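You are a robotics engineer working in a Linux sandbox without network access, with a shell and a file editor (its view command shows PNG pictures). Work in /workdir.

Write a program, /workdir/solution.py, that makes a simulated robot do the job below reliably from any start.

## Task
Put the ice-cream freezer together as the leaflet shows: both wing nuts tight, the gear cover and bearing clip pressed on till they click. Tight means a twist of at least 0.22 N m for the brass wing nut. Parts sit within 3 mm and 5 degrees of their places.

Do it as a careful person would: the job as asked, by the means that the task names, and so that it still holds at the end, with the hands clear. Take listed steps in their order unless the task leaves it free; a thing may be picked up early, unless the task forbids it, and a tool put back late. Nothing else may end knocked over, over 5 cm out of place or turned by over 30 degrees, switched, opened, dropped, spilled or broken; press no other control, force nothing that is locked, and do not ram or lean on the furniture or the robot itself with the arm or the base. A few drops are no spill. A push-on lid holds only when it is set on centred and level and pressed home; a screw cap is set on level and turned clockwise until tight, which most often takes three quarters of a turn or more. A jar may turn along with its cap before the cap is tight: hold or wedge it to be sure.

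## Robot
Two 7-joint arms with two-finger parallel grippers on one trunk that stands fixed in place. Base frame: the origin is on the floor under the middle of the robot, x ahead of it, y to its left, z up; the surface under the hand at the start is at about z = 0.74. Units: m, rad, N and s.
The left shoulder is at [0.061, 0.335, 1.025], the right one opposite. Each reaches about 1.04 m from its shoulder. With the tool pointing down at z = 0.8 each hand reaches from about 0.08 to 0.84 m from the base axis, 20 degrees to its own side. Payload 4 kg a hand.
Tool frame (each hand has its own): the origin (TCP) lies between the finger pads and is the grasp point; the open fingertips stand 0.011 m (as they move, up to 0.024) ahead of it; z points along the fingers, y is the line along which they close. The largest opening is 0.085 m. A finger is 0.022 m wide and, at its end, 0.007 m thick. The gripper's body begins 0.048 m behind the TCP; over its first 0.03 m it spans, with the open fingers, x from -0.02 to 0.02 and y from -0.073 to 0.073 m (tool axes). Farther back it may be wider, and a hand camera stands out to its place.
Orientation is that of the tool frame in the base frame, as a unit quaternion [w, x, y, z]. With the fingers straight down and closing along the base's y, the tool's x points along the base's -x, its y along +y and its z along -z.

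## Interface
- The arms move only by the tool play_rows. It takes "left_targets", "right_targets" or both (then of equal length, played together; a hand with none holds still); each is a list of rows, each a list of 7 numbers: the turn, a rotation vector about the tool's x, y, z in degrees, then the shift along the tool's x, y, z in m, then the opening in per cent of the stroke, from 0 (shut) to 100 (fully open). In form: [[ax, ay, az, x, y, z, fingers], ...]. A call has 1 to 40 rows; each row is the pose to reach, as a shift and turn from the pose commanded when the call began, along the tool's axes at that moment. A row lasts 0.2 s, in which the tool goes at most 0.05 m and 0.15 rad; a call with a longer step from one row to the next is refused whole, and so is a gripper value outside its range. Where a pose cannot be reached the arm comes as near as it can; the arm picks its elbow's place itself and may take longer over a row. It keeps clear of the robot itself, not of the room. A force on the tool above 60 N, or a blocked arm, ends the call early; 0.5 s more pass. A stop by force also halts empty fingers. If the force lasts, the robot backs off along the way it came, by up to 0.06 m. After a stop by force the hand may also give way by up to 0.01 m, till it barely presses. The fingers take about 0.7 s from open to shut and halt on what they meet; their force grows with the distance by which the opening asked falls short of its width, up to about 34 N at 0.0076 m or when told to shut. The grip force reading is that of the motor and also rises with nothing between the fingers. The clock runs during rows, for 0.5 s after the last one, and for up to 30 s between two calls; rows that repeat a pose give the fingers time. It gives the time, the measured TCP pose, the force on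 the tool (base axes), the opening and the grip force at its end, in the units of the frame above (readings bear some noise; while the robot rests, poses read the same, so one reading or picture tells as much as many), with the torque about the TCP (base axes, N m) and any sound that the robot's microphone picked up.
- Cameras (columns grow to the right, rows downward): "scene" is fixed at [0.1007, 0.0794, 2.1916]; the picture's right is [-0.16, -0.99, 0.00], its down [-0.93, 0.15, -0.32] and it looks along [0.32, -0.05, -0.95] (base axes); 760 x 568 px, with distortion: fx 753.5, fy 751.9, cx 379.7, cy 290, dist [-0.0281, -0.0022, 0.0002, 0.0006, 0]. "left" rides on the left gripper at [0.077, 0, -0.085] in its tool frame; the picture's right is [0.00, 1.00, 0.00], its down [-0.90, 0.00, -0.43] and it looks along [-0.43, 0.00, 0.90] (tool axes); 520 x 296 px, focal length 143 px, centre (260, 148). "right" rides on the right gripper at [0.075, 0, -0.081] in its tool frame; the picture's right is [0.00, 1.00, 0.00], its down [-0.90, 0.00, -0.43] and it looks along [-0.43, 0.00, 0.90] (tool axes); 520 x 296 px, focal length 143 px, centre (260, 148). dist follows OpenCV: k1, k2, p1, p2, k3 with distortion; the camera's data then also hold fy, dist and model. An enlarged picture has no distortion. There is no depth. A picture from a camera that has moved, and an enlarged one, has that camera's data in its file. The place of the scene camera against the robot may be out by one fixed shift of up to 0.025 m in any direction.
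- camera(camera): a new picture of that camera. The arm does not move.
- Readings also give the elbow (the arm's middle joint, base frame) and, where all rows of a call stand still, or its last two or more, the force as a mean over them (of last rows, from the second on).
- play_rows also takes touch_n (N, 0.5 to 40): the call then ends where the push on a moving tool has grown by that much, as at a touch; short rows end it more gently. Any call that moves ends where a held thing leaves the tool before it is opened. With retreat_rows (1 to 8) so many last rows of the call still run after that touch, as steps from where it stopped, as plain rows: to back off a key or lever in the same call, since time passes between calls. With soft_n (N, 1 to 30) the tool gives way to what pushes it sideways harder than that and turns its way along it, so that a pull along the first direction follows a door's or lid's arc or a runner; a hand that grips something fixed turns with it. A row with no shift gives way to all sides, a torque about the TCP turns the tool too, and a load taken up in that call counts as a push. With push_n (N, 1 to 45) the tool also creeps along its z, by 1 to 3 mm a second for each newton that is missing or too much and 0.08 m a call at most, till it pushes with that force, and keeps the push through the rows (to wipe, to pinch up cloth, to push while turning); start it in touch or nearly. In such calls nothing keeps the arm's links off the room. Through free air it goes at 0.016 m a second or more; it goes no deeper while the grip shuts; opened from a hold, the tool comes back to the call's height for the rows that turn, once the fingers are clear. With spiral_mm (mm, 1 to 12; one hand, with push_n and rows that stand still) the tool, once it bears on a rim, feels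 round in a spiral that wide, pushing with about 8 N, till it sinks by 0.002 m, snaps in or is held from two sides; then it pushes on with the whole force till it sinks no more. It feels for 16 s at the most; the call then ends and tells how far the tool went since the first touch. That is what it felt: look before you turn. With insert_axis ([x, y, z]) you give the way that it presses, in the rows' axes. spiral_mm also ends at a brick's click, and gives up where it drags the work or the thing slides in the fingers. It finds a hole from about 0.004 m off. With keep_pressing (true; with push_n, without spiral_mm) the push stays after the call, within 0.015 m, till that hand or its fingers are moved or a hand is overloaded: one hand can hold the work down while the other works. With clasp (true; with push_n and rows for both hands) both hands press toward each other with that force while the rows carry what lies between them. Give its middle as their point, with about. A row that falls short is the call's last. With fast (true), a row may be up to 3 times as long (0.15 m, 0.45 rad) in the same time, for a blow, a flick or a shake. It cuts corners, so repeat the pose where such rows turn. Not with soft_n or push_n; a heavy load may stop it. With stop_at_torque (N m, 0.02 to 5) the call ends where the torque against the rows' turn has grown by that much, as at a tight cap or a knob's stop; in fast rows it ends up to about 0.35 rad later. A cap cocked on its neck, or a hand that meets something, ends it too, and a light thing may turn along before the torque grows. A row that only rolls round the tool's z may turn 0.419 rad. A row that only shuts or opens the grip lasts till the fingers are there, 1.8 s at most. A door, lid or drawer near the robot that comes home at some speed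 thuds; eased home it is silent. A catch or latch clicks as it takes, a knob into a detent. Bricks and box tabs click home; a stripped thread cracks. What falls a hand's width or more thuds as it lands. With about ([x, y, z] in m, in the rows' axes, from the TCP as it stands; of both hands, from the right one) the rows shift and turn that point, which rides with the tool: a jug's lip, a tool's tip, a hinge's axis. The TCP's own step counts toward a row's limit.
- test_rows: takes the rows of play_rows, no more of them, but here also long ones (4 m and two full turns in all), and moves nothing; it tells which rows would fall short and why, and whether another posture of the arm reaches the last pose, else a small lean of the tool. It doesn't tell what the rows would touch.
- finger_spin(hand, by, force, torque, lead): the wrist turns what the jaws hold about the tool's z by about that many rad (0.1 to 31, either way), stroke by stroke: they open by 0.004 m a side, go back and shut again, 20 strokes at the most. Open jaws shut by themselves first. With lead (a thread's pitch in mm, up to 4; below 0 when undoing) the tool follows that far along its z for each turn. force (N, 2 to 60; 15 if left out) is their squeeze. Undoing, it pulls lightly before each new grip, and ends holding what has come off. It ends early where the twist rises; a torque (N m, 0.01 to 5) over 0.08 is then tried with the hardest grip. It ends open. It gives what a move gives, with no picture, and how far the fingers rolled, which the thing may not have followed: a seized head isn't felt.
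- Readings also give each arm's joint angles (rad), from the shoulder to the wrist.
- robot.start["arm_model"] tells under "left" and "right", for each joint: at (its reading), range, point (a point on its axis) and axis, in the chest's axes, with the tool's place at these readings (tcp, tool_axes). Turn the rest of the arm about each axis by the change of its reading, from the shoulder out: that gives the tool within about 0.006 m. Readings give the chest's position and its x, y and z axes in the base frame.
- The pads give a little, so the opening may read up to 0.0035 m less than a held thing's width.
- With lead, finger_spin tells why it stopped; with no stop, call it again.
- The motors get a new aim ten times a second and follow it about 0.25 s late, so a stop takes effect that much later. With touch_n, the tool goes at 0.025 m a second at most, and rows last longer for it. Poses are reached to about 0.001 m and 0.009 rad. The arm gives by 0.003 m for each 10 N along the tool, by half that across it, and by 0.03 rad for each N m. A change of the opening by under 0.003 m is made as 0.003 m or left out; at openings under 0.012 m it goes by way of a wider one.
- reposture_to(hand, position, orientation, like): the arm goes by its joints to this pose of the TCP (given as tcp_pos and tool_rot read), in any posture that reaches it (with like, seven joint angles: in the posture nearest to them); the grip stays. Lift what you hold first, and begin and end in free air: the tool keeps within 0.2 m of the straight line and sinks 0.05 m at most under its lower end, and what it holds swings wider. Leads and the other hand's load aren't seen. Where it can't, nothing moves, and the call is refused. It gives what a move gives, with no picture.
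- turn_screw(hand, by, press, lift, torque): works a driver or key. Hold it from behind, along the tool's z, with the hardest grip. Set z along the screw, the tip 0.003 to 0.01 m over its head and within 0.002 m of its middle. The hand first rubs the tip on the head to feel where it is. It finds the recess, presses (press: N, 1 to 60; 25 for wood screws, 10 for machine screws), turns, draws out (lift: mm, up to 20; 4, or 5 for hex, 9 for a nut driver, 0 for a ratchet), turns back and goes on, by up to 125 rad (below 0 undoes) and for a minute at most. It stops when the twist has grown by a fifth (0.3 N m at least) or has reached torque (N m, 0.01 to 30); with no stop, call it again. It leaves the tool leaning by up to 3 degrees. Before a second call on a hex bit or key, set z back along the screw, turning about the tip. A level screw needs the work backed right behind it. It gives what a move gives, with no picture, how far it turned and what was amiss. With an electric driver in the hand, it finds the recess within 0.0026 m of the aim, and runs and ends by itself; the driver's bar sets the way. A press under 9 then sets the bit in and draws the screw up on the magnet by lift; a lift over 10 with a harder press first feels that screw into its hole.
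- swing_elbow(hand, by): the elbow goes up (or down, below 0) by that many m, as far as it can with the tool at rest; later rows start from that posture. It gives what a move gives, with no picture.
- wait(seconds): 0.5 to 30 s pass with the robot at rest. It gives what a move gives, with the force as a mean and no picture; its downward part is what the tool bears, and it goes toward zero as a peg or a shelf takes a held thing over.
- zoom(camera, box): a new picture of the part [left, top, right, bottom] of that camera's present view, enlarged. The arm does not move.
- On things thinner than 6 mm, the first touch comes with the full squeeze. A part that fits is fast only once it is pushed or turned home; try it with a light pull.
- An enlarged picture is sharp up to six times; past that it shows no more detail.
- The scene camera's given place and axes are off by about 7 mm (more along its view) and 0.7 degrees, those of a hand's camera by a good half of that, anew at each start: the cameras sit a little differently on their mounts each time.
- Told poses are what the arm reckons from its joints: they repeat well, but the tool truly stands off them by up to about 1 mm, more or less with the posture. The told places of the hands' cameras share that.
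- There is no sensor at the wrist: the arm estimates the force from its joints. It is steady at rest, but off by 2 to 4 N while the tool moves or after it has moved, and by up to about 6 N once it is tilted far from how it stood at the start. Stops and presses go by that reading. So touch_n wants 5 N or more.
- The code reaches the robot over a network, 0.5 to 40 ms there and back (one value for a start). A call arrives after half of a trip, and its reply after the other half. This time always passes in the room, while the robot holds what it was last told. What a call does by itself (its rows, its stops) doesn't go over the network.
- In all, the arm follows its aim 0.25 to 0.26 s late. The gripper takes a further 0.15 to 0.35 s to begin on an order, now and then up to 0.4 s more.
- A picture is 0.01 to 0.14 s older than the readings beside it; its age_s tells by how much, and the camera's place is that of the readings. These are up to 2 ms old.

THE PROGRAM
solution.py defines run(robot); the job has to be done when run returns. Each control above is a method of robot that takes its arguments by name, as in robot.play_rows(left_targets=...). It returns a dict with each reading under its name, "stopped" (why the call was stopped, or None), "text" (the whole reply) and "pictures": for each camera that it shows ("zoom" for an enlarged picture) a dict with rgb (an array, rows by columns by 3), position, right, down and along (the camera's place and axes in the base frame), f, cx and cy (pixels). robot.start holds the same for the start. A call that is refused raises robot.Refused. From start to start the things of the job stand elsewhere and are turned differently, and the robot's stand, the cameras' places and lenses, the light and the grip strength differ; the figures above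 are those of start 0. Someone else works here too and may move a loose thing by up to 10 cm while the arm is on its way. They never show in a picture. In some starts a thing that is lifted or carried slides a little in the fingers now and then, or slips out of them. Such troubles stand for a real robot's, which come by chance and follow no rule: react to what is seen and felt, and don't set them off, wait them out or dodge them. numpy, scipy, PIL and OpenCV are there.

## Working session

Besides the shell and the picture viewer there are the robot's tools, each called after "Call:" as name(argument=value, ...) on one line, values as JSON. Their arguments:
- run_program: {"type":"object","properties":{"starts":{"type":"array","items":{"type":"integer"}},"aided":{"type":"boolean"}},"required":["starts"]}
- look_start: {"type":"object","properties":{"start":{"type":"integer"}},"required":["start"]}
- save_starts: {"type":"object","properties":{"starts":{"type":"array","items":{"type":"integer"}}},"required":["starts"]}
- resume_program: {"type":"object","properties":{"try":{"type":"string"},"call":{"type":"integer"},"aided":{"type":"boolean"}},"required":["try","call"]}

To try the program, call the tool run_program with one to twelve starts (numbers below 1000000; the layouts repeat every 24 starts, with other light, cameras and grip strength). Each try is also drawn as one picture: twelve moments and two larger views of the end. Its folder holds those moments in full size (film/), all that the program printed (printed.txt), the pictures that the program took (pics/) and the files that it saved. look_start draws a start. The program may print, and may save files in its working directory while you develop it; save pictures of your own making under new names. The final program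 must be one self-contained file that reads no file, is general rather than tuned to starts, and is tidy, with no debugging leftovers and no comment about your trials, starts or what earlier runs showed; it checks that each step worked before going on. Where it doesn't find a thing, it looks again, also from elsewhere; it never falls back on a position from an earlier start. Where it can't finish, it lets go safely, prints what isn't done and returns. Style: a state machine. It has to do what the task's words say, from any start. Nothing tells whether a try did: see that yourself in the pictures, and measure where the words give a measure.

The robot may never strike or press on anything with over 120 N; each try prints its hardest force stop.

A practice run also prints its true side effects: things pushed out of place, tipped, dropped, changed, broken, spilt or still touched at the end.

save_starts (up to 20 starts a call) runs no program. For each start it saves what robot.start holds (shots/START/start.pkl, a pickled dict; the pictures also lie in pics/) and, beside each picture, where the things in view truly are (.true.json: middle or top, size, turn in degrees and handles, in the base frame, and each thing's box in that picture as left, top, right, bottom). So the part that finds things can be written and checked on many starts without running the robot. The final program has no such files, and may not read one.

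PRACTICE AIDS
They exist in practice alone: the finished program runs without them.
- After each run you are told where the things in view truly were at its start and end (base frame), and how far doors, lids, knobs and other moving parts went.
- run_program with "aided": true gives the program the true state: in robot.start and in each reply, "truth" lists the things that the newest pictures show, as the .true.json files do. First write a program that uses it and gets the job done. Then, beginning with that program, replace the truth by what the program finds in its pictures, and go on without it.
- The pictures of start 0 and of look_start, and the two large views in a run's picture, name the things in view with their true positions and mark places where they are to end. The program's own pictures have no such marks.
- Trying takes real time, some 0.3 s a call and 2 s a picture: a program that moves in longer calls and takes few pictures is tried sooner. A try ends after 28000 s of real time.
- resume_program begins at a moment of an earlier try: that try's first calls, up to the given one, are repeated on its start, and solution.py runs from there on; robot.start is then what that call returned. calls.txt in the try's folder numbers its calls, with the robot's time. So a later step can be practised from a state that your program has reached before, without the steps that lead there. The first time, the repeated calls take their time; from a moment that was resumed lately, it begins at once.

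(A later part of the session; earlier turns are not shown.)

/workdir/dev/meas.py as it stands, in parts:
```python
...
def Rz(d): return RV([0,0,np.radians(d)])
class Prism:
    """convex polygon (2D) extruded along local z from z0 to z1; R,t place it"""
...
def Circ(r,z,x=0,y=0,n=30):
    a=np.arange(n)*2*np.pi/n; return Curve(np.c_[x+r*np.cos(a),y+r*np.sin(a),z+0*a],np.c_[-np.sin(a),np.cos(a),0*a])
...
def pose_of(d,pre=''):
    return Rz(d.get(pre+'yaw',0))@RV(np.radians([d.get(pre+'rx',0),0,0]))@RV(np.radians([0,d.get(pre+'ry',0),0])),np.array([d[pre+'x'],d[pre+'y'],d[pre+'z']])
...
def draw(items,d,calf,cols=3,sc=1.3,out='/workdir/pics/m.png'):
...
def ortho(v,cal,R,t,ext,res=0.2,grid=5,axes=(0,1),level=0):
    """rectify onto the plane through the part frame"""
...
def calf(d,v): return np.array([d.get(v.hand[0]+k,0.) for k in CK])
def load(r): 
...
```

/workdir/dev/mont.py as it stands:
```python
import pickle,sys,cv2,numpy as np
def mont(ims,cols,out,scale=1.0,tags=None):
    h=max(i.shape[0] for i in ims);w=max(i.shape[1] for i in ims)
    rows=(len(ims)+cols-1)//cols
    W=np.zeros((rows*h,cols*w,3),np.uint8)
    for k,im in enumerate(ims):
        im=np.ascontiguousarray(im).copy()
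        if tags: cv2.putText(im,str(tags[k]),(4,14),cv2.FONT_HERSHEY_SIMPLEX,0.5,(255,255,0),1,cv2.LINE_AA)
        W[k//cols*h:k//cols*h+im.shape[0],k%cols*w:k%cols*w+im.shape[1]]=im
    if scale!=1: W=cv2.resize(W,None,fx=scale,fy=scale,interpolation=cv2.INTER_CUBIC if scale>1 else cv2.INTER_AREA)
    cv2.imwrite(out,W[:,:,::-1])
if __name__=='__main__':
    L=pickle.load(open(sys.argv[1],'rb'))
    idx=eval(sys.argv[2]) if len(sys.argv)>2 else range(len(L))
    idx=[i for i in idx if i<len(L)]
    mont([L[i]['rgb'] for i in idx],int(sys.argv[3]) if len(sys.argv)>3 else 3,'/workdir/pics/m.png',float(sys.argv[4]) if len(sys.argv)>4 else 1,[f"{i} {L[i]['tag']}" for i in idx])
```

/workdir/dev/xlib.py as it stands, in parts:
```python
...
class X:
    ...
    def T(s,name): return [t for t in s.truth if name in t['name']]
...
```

View /workdir/pics/m.png

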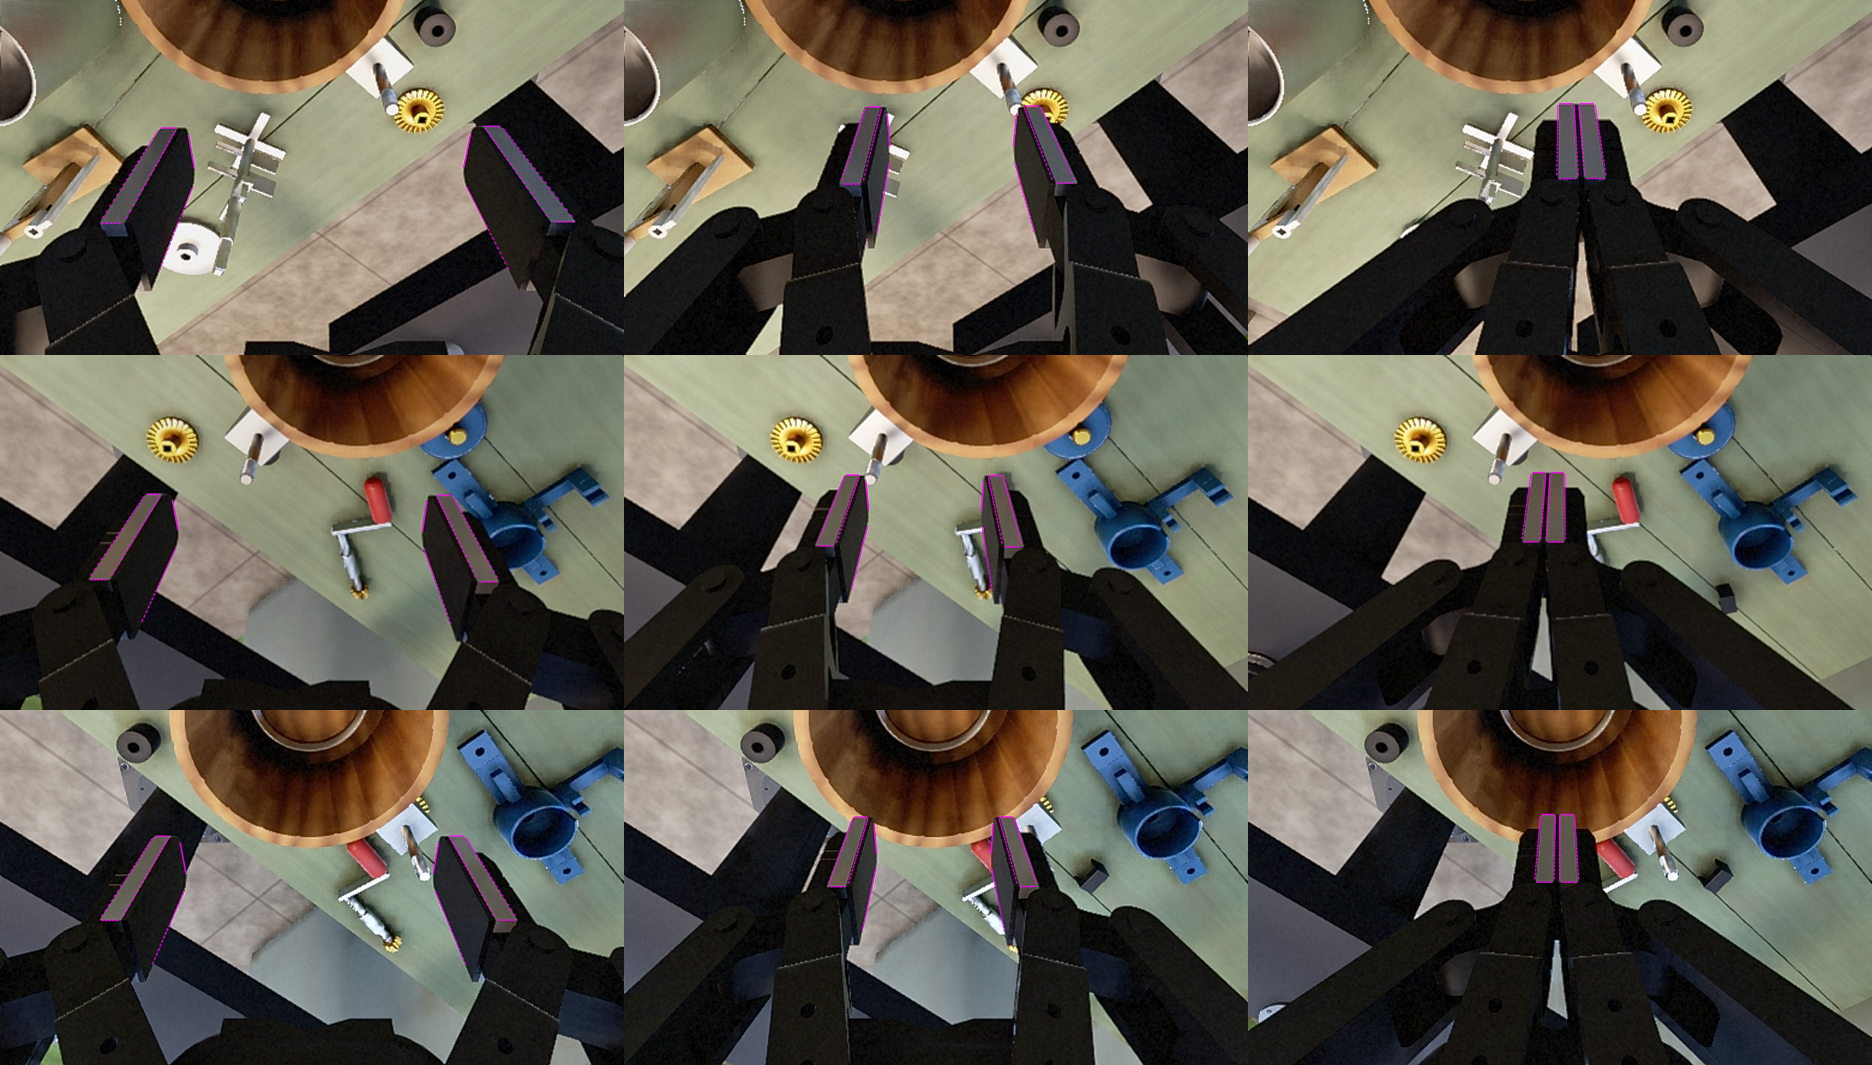

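```bash
cd /workdir/dev; cat > c0.py <<'EOF'
from meas import *
D0=dict(ltx=-2.75,lty=-4.3,ltz=1.5,lax=.19,lay=.22,laz=.49,rtx=7.35,rty=5.1,rtz=-7.3,rax=.46,ray=.55,raz=.06)
A=load('004_start0')
def O(i,pos,yaw,ext,axes=(0,1),level=0,res=0.25):
    v=A[i]; return ortho(v,calf(D0,v),Rz(yaw),np.array(pos,float),ext,res=res,axes=axes,level=level)
EOF
cat > t5.py <<'EOF'
from c0 import *
ims=[O(4,(544,213,740),-73,(-50,50,-5,165),(0,2)),O(6,(544,213,740),-73,(-50,50,-5,165),(1,2)),O(8,(664,379,740),-103,(-60,60,-5,165),(0,2)),O(3,(544,213,740),-73,(-40,40,-40,40),level=115,res=0.17)]
im=np.zeros((680,1760,3),np.uint8); x=0
for i in ims: im[:i.shape[0],x:x+i.shape[1]]=i; x+=i.shape[1]
ims=[O(17,(661,-281,740),-92,(-120,120,-65,80),level=10),O(20,(500,-183,740),131,(-60,60,-80,65),level=10),O(33,(474,-428,740),68,(-23,23,-5,28),(0,2),res=0.15)]
im2=np.zeros((580,1760,3),np.uint8); x=0
for i in ims: im2[:i.shape[0],x:x+i.shape[1]]=i; x+=i.shape[1]
i=O(30,(538,-358,740),62,(-23,23,-5,28),(0,2),res=0.15,level=9); im2[230:230+i.shape[0],1440:1440+i.shape[1]]=i
cv2.imwrite('/workdir/pics/m.png',np.r_[im,im2][...,::-1])
EOF
python3 t5.py
```

```text
(no output)
```

View /workdir/pics/m.png

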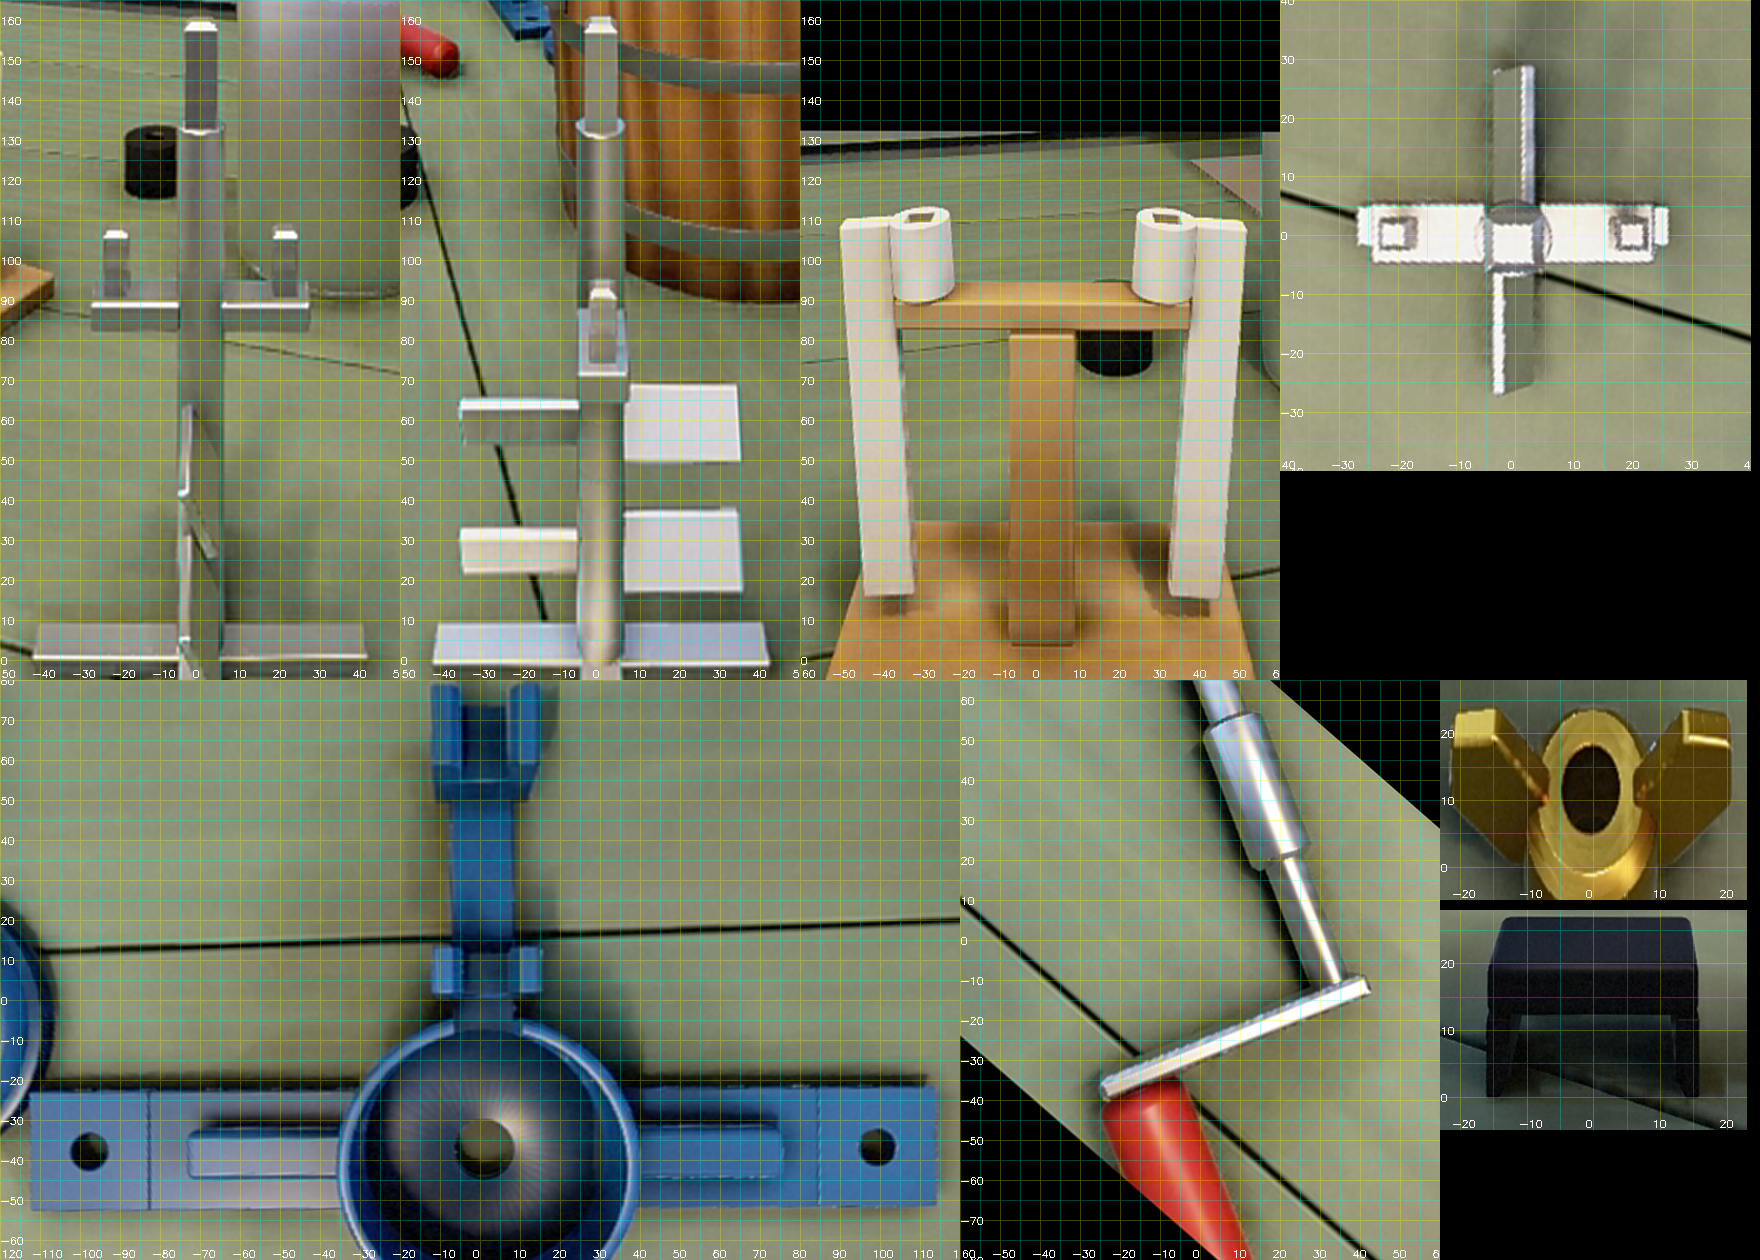

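```bash
cd /workdir/dev; cat > t6.py <<'EOF'
from c0 import *
PF=lambda d,v:pose_of(d)
IM=[]
def go(name,model,views,d,free,stages=None,show=None,pose=('x','y','yaw'),big=(8,6,4,3)):
    d=dict(D0,**d); it=[(A[i],model,PF) for i in views]; print(name)
    d=fit(it,d,list(pose),calf,sig=big,quiet=True)
    d=fit(it,d,list(pose)+free,calf,sig=stages or (4,3,2,1.5,1,.7,.7),prior={k:1.5 for k in free})
    IM.extend(draw([(A[i],model,PF) for i in (show or views)],d,calf,sc=1.15,out=None)); return d
def lid(d,v): return [Cyl(d['r'],d['z0'],d['z1'],n=60),Cyl(d['hr'],d['z1'],d['z2'],ri=d['ri'])]
go('lid',lid,[0,1,2],dict(x=492,y=398,z=740,r=47,z0=5,z1=8,z2=19,hr=13,ri=6.5),['r','z0','z1','z2','hr','ri'],pose='xy',show=[1])
def dasher(d,v):
    S=[Box(-d['fl'],d['fl'],-d['fw'],d['fw'],0,d['fh']),Box(-d['fw'],d['fw'],-d['fl'],d['fl'],0,d['fh']),Cyl(d['r'],d['fh'],d['sh'],n=16),Box(-d['q'],d['q'],-d['q'],d['q'],d['sh'],d['qh']),Sq(d['q2'],d['top']),
       Box(-d['cl'],d['cl'],-d['cw'],d['cw'],d['c0'],d['c1'])]
    for sg in(1,-1):
        S+=[Box(-d['p'],d['p'],-d['p'],d['p'],d['c1'],d['ph'],t=(sg*d['px'],0,0),n=4),Sq(d['p2'],d['pt'],sg*d['px'])]
        for z in(d['b1'],d['b2']): S.append(Box(-d['bt'],d['bt'],0,sg*d['bl'],-d['bh'],d['bh'],R=RV([0,np.radians(sg*d['ba']),0]),t=(0,0,z)))
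    return S
go('dasher',dasher,[3,4,5,6],dict(x=544,y=213,z=740,yaw=-73,fl=41,fw=5,fh=4,r=5.7,sh=133,q=4,qh=158,q2=2.7,top=160,cl=27,cw=5,c0=86,c1=92,p=3,ph=106,px=21,p2=1.8,pt=108,b1=28,b2=60,bt=1,bl=35,bh=8,ba=30),
   'fl fw fh r sh q qh q2 top cl cw c0 c1 p ph px p2 pt b1 b2 bt bl bh ba'.split(),show=[3,4,6],stages=(2,1.5,1,.7,.7))
def stand(d,v):
    S=[Box(-d['L'],d['L'],-d['W'],d['W'],0,d['H']),Box(-d['p'],d['p'],-d['p'],d['p'],d['H'],d['c0']),Box(-d['cl'],d['cl'],-d['cw'],d['cw'],d['c0'],d['c1'])]
    for a in(0,180):
        R=Rz(a)@RV([0,np.radians(d['tl']),0]); t=Rz(a)@[d['hx'],0,d['hz']]
        S+=[Cyl(d['r'],-d['hh'],0,R=R,t=t,n=24),Box(d['b0'],d['b1'],-d['bt'],d['bt'],-d['bl'],0,R=R,t=t)]
        q=Sq(d['q'],0); q.P=q.P@R.T+t; q.T=q.T@R.T; S.append(q)
    return S
go('stand',stand,[7,8,9,10],dict(x=664,y=379,z=740,yaw=-103,L=50,W=35,H=8,p=7,c0=86,c1=92,cl=36,cw=5,tl=4,hx=31,hz=110.5,r=7,hh=18,b0=7,b1=20,bt=2.5,bl=92,q=3.4),'L W H p c0 c1 cl cw tl hx hz r hh b0 b1 bt bl q'.split(),show=[7,9])
def can(d,v): return [Circ(d['r'],d['h'],n=80),Circ(d['ri'],d['h'],n=80)]
go('can',can,[11,12],dict(x=762,y=218,z=740,r=46,ri=43.5,h=125),['r','ri','h'],pose='xy',show=[11],stages=(2,1,.7))
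def frame(d,v):
    S=[Box(-d['L'],d['L'],-d['W'],d['W'],0,d['H'],n=30),Cyl(d['r'],d['H'],d['ch'],ri=d['ri'],n=60),Cyl(d['r'],0,d['fl'],n=60),Circ(d['hr'],d['H'],d['hx']),Circ(d['hr'],d['H'],-d['hx']),Circ(d['cr'],d['fl']),Box(-d['aw'],d['aw'],31,d['o0'],0,d['ah'],n=14)]
    for sg in(1,-1):
        S+=[Box(sg*31,sg*d['rl'],-d['rw'],d['rw'],d['H'],d['rh']),Box(sg*d['sw'],sg*d['bw'],d['i0'],d['i1'],d['sf'],d['bh']),Box(sg*d['sw'],sg*d['bw'],d['o0'],d['o1'],d['sf'],d['bh'])]
    S+=[Box(-d['bw'],d['bw'],d['i0'],d['i1'],d['bz'],d['sf']),Box(-d['bw'],d['bw'],d['o0'],d['o1'],d['bz'],d['sf'])]
    return S
go('frame',frame,[17,18,19],dict(x=661-37,y=-281+1.3,z=740,yaw=-92,L=114,W=15,H=9,r=32,ri=29,ch=40,fl=9,hr=4.6,hx=99,cr=7,aw=8,ah=12,rl=75,rw=6,rh=17,sw=5.5,bw=12,i0=35,i1=44,o0=88,o1=106,sf=23,bh=36,bz=2),'L W H r ri ch fl hr hx cr aw ah rl rw rh sw bw i0 i1 o0 o1 sf bh bz'.split(),stages=(5,4,3,2,1.5,1,.7,.7))
RX=RV([0,np.pi/2,0])
def crank(d,v):
    return [Cyl(d['sr'],-d['sl'],d['sl'],R=RX,n=20),Cyl(d['r'],d['p1'],d['a0'],R=RX,n=12),Cyl(d['pr'],d['p0'],d['p1'],R=RX,n=20),Box(d['a0'],d['a1'],d['y0'],d['y1'],-d['aw'],d['aw'],n=16),Cyl(d['hr'],d['a1']+2,d['h1'],R=RX,t=(0,d['hy'],0),n=20)]
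P=np.array([500,-183,740])+Rz(131)@[14,38,9]
go('crank',crank,[20,21,22],dict(x=P[0],y=P[1],z=749,yaw=131-67,rx=0,ry=2,sr=8,sl=17,r=5,p1=-37,p0=-46,pr=11,a0=52,a1=57,y0=7,y1=-64,aw=7,hr=10,h1=110,hy=-56),'sr sl r p1 p0 pr a0 a1 y0 y1 aw hr h1 hy'.split(),pose=('x','y','z','yaw','rx','ry'),stages=(8,6,4,3,2,1.5,1,.7),big=(16,12,8,6))
mont(IM,3,'/workdir/pics/m.png')
EOF
python3 t6.py
```

```text
lid
inl 0.78 rms 0.37 | x=491.58 y=397.85 r=48.03 z0=9.10 z1=9.16 z2=19.20 hr=13.87 ri=6.73
dasher
inl 0.72 rms 0.43 | x=544.03 y=213.18 yaw=-72.94 fl=41.16 fw=5.12 fh=4.58 r=5.93 sh=133.88 q=3.97 qh=158.53 q2=2.55 top=160.22 cl=26.80 cw=5.55 c0=85.32 c1=91.29 p=2.94 ph=106.83 px=21.05 p2=2.91 pt=106.84 b1=27.82 b2=59.79 bt=1.23 bl=34.67 bh=7.54 ba=25.58(±0.2)
stand
inl 0.73 rms 0.46 | x=663.90 y=378.65 yaw=-103.54 L=49.57 W=34.68 H=9.73 p=7.74 c0=85.48 c1=92.24 cl=35.91 cw=5.60 tl=3.94 hx=30.96 hz=110.43 r=7.52 hh=17.60 b0=7.06 b1=19.37 bt=2.89 bl=91.51 q=3.30
can
inl 0.82 rms 0.43 | x=761.82 y=218.65 r=45.88 ri=42.73 h=125.45
frame
inl 0.69 rms 0.45 | x=623.59 y=-280.40 yaw=-91.65 L=114.05 W=14.74 H=8.45 r=32.85 ri=30.01 ch=40.18 fl=8.02 hr=4.54 hx=99.16 cr=7.00(±1.0) aw=7.90 ah=8.42 rl=71.59 rw=5.81 rh=18.30 sw=5.31 bw=11.76 i0=38.08 i1=48.03 o0=88.21 o1=105.94 sf=23.63 bh=35.99 bz=4.62
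crank
inl 0.58 rms 0.55 | x=462.58 y=-197.14 z=749.26 yaw=62.62 rx=-4.78 ry=0.73 sr=8.01 sl=17.73 r=4.90 p1=-39.27 p0=-44.18 pr=9.73 a0=52.01 a1=53.27 y0=7.47 y1=-61.01 aw=6.45 hr=10.30 h1=108.33 hy=-54.22
```

View /workdir/pics/m.png

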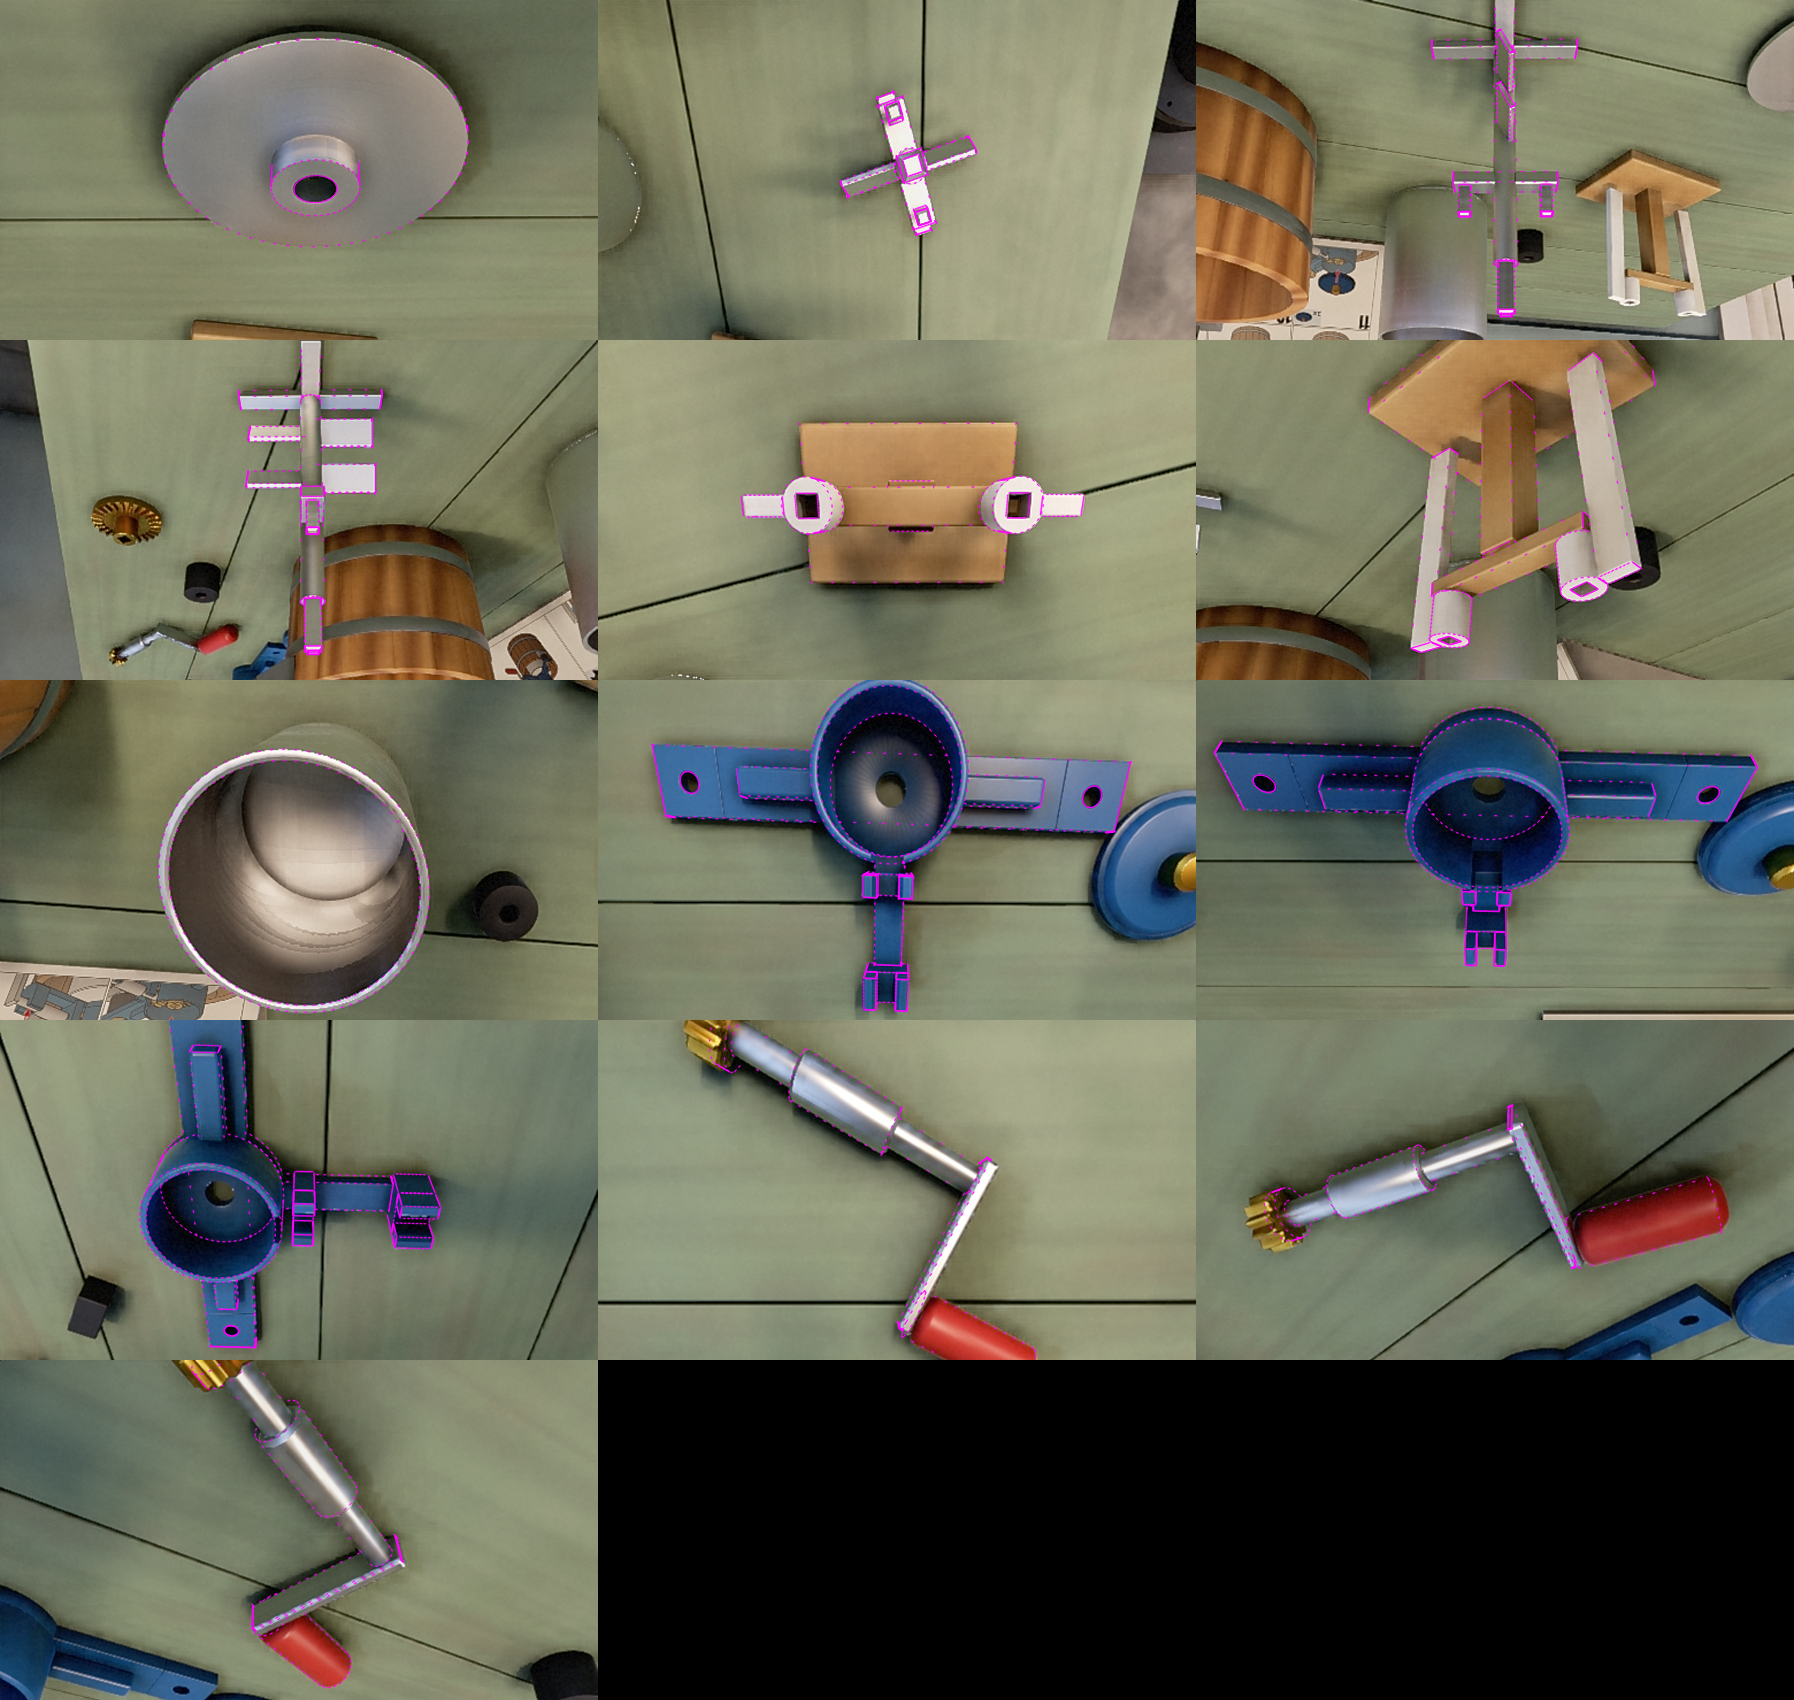

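```bash
cd /workdir/dev; cat > t7.py <<'EOF'
from c0 import *
exec(open('t6.py').read().split('def lid')[0].split('\n',1)[1])
def crown(d,v):
    S=[Cyl(d['r'],0,d['h']),Cyl(d['hr'],d['h'],d['top']),Sq(d['q'],d['top'])]
    for k in range(24): S.append(Box(d['t0'],d['t1'],-d['tw'],d['tw'],d['h'],d['th'],R=Rz(15*k+d['ph']),n=1))
    return S
go('crown',crown,[23,24],dict(x=445,y=57,z=740,yaw=-50,r=24,h=5,hr=8.5,top=22,q=4.4,t0=17,t1=24,tw=0.8,th=9,ph=7.5),'r h hr top q t0 t1 tw th ph'.split())
def spacer(d,v): return [Cyl(d['r'],0,d['h'],ri=d['ri'])]
go('spacer',spacer,[25,26],dict(x=513,y=-13,z=740,r=15,h=26,ri=4.7),['r','h','ri'],pose='xy')
def cover(d,v): return [Cyl(d['r'],0,d['h']),Cyl(d['r2'],d['h'],d['h2']),Cyl(d['kr'],d['h2'],d['kh']),Circ(d['k2'],d['top'])]
go('cover',cover,[27,28],dict(x=660,y=-134,z=740,r=36.5,h=10,r2=33,h2=14,kr=8,kh=27,k2=6,top=29),'r h r2 h2 kr kh k2 top'.split(),pose='xy')
def clip(d,v): return [Box(-d['L'],d['L'],-d['W'],d['W'],d['z0'],d['H']),Box(d['l'],d['L'],-d['W'],d['W'],0,d['z0']),Box(-d['l'],-d['L'],-d['W'],d['W'],0,d['z0'])]
go('clip',clip,[29,30,31],dict(x=538,y=-358,z=740,yaw=62,L=15.8,W=9,H=20,z0=12,l=12.3),'L W H z0 l'.split())
def nut(d,v):
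    S=[Cyl(d['r'],0,d['h']),Cyl(d['r2'],d['h'],d['h2'],ri=d['ri'],r0=d['r'],sil=False)]
    for a in(0,180):
        S.append(Prism([(d['x0'],d['z0']),(d['x1'],d['z1']),(d['x2'],d['z2']),(d['x3'],d['z2']),(d['x4'],d['z4'])],-d['t'],d['t'],R=Rz(a)@RV([np.pi/2,0,0])))
    return S
go('nut',nut,[32,33,34],dict(x=474,y=-428,z=740,yaw=68,r=9,h=9,r2=7,h2=11,ri=4,x0=8,z0=3,x1=21,z1=13,x2=20,z2=22,x3=14,x4=6,z4=11,t=1.7),'r h r2 h2 ri x0 z0 x1 z1 x2 z2 x3 x4 z4 t'.split())
def crank(d,v):
    RX=RV([0,np.pi/2,0])
    return [Cyl(d['sr'],-d['sl'],d['sl'],R=RX,n=20),Cyl(d['r'],d['p1'],d['a0'],R=RX,n=12),Cyl(d['pr'],d['p0'],d['p1'],R=RX,n=20,show=False),Box(d['a0'],d['a0']+5,d['y0'],d['y1'],-d['aw'],d['aw'],n=16),Cyl(d['hr'],d['a0']+8,d['h1'],R=RX,t=(0,d['hy'],0),n=20)]
go('crank',crank,[20,21,22],dict(x=462.58,y=-197.14,z=749.26,yaw=62.62,rx=-4.78,ry=0.73,sr=8,sl=17.5,r=5,p1=-38,p0=-46,pr=10,a0=50,y0=7,y1=-62,aw=7,hr=10.3,h1=106,hy=-55),'sr sl r a0 y0 y1 aw hr h1 hy'.split(),pose=('x','y','z','yaw','rx','ry'),stages=(3,2,1.5,1,.7),big=(4,3,2),show=[20,21])
IM.append(ortho(A[21],calf(D0,A[21]),Rz(62.62),np.array([462.58,-197.14,749.26]),(-55,-10,-16,16),res=0.1))
mont(IM,3,'/workdir/pics/m.png')
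EOF
python3 t7.py
```

```text
crown
inl 0.61 rms 0.52 | x=444.82 y=57.26 yaw=-50.74(±0.4) r=25.98 h=5.74 hr=8.90 top=21.91 q=4.59 t0=18.18 t1=25.86 tw=2.12 th=8.60 ph=7.76(±0.4)
spacer
inl 0.66 rms 0.41 | x=513.29 y=-13.00 r=15.99 h=25.61 ri=5.77
cover
inl 0.49 rms 0.54 | x=661.75 y=-134.10 r=37.47 h=6.99 r2=33.94 h2=12.34 kr=8.94 kh=25.71 k2=7.20 top=27.83
clip
inl 0.60 rms 0.56 | x=537.79 y=-357.94 yaw=62.00 L=15.78 W=8.84 H=19.36 z0=12.57 l=12.51
nut
inl 0.63 rms 0.54 | x=474.35 y=-428.40 yaw=67.58 r=10.01 h=10.23 r2=8.02 h2=12.11 ri=4.41 x0=10.18 z0=0.91 x1=20.98 z1=12.80 x2=20.38 z2=21.43 x3=14.54 x4=6.09(±0.6) z4=11.31(±0.8) t=1.74
crank
inl 0.65 rms 0.54 | x=462.67 y=-196.64 z=749.83 yaw=62.41 rx=-5.84 ry=2.05 sr=8.05 sl=17.17 r=5.04 a0=51.40 y0=7.16 y1=-60.81 aw=6.27 hr=10.53 h1=108.25 hy=-54.15
```

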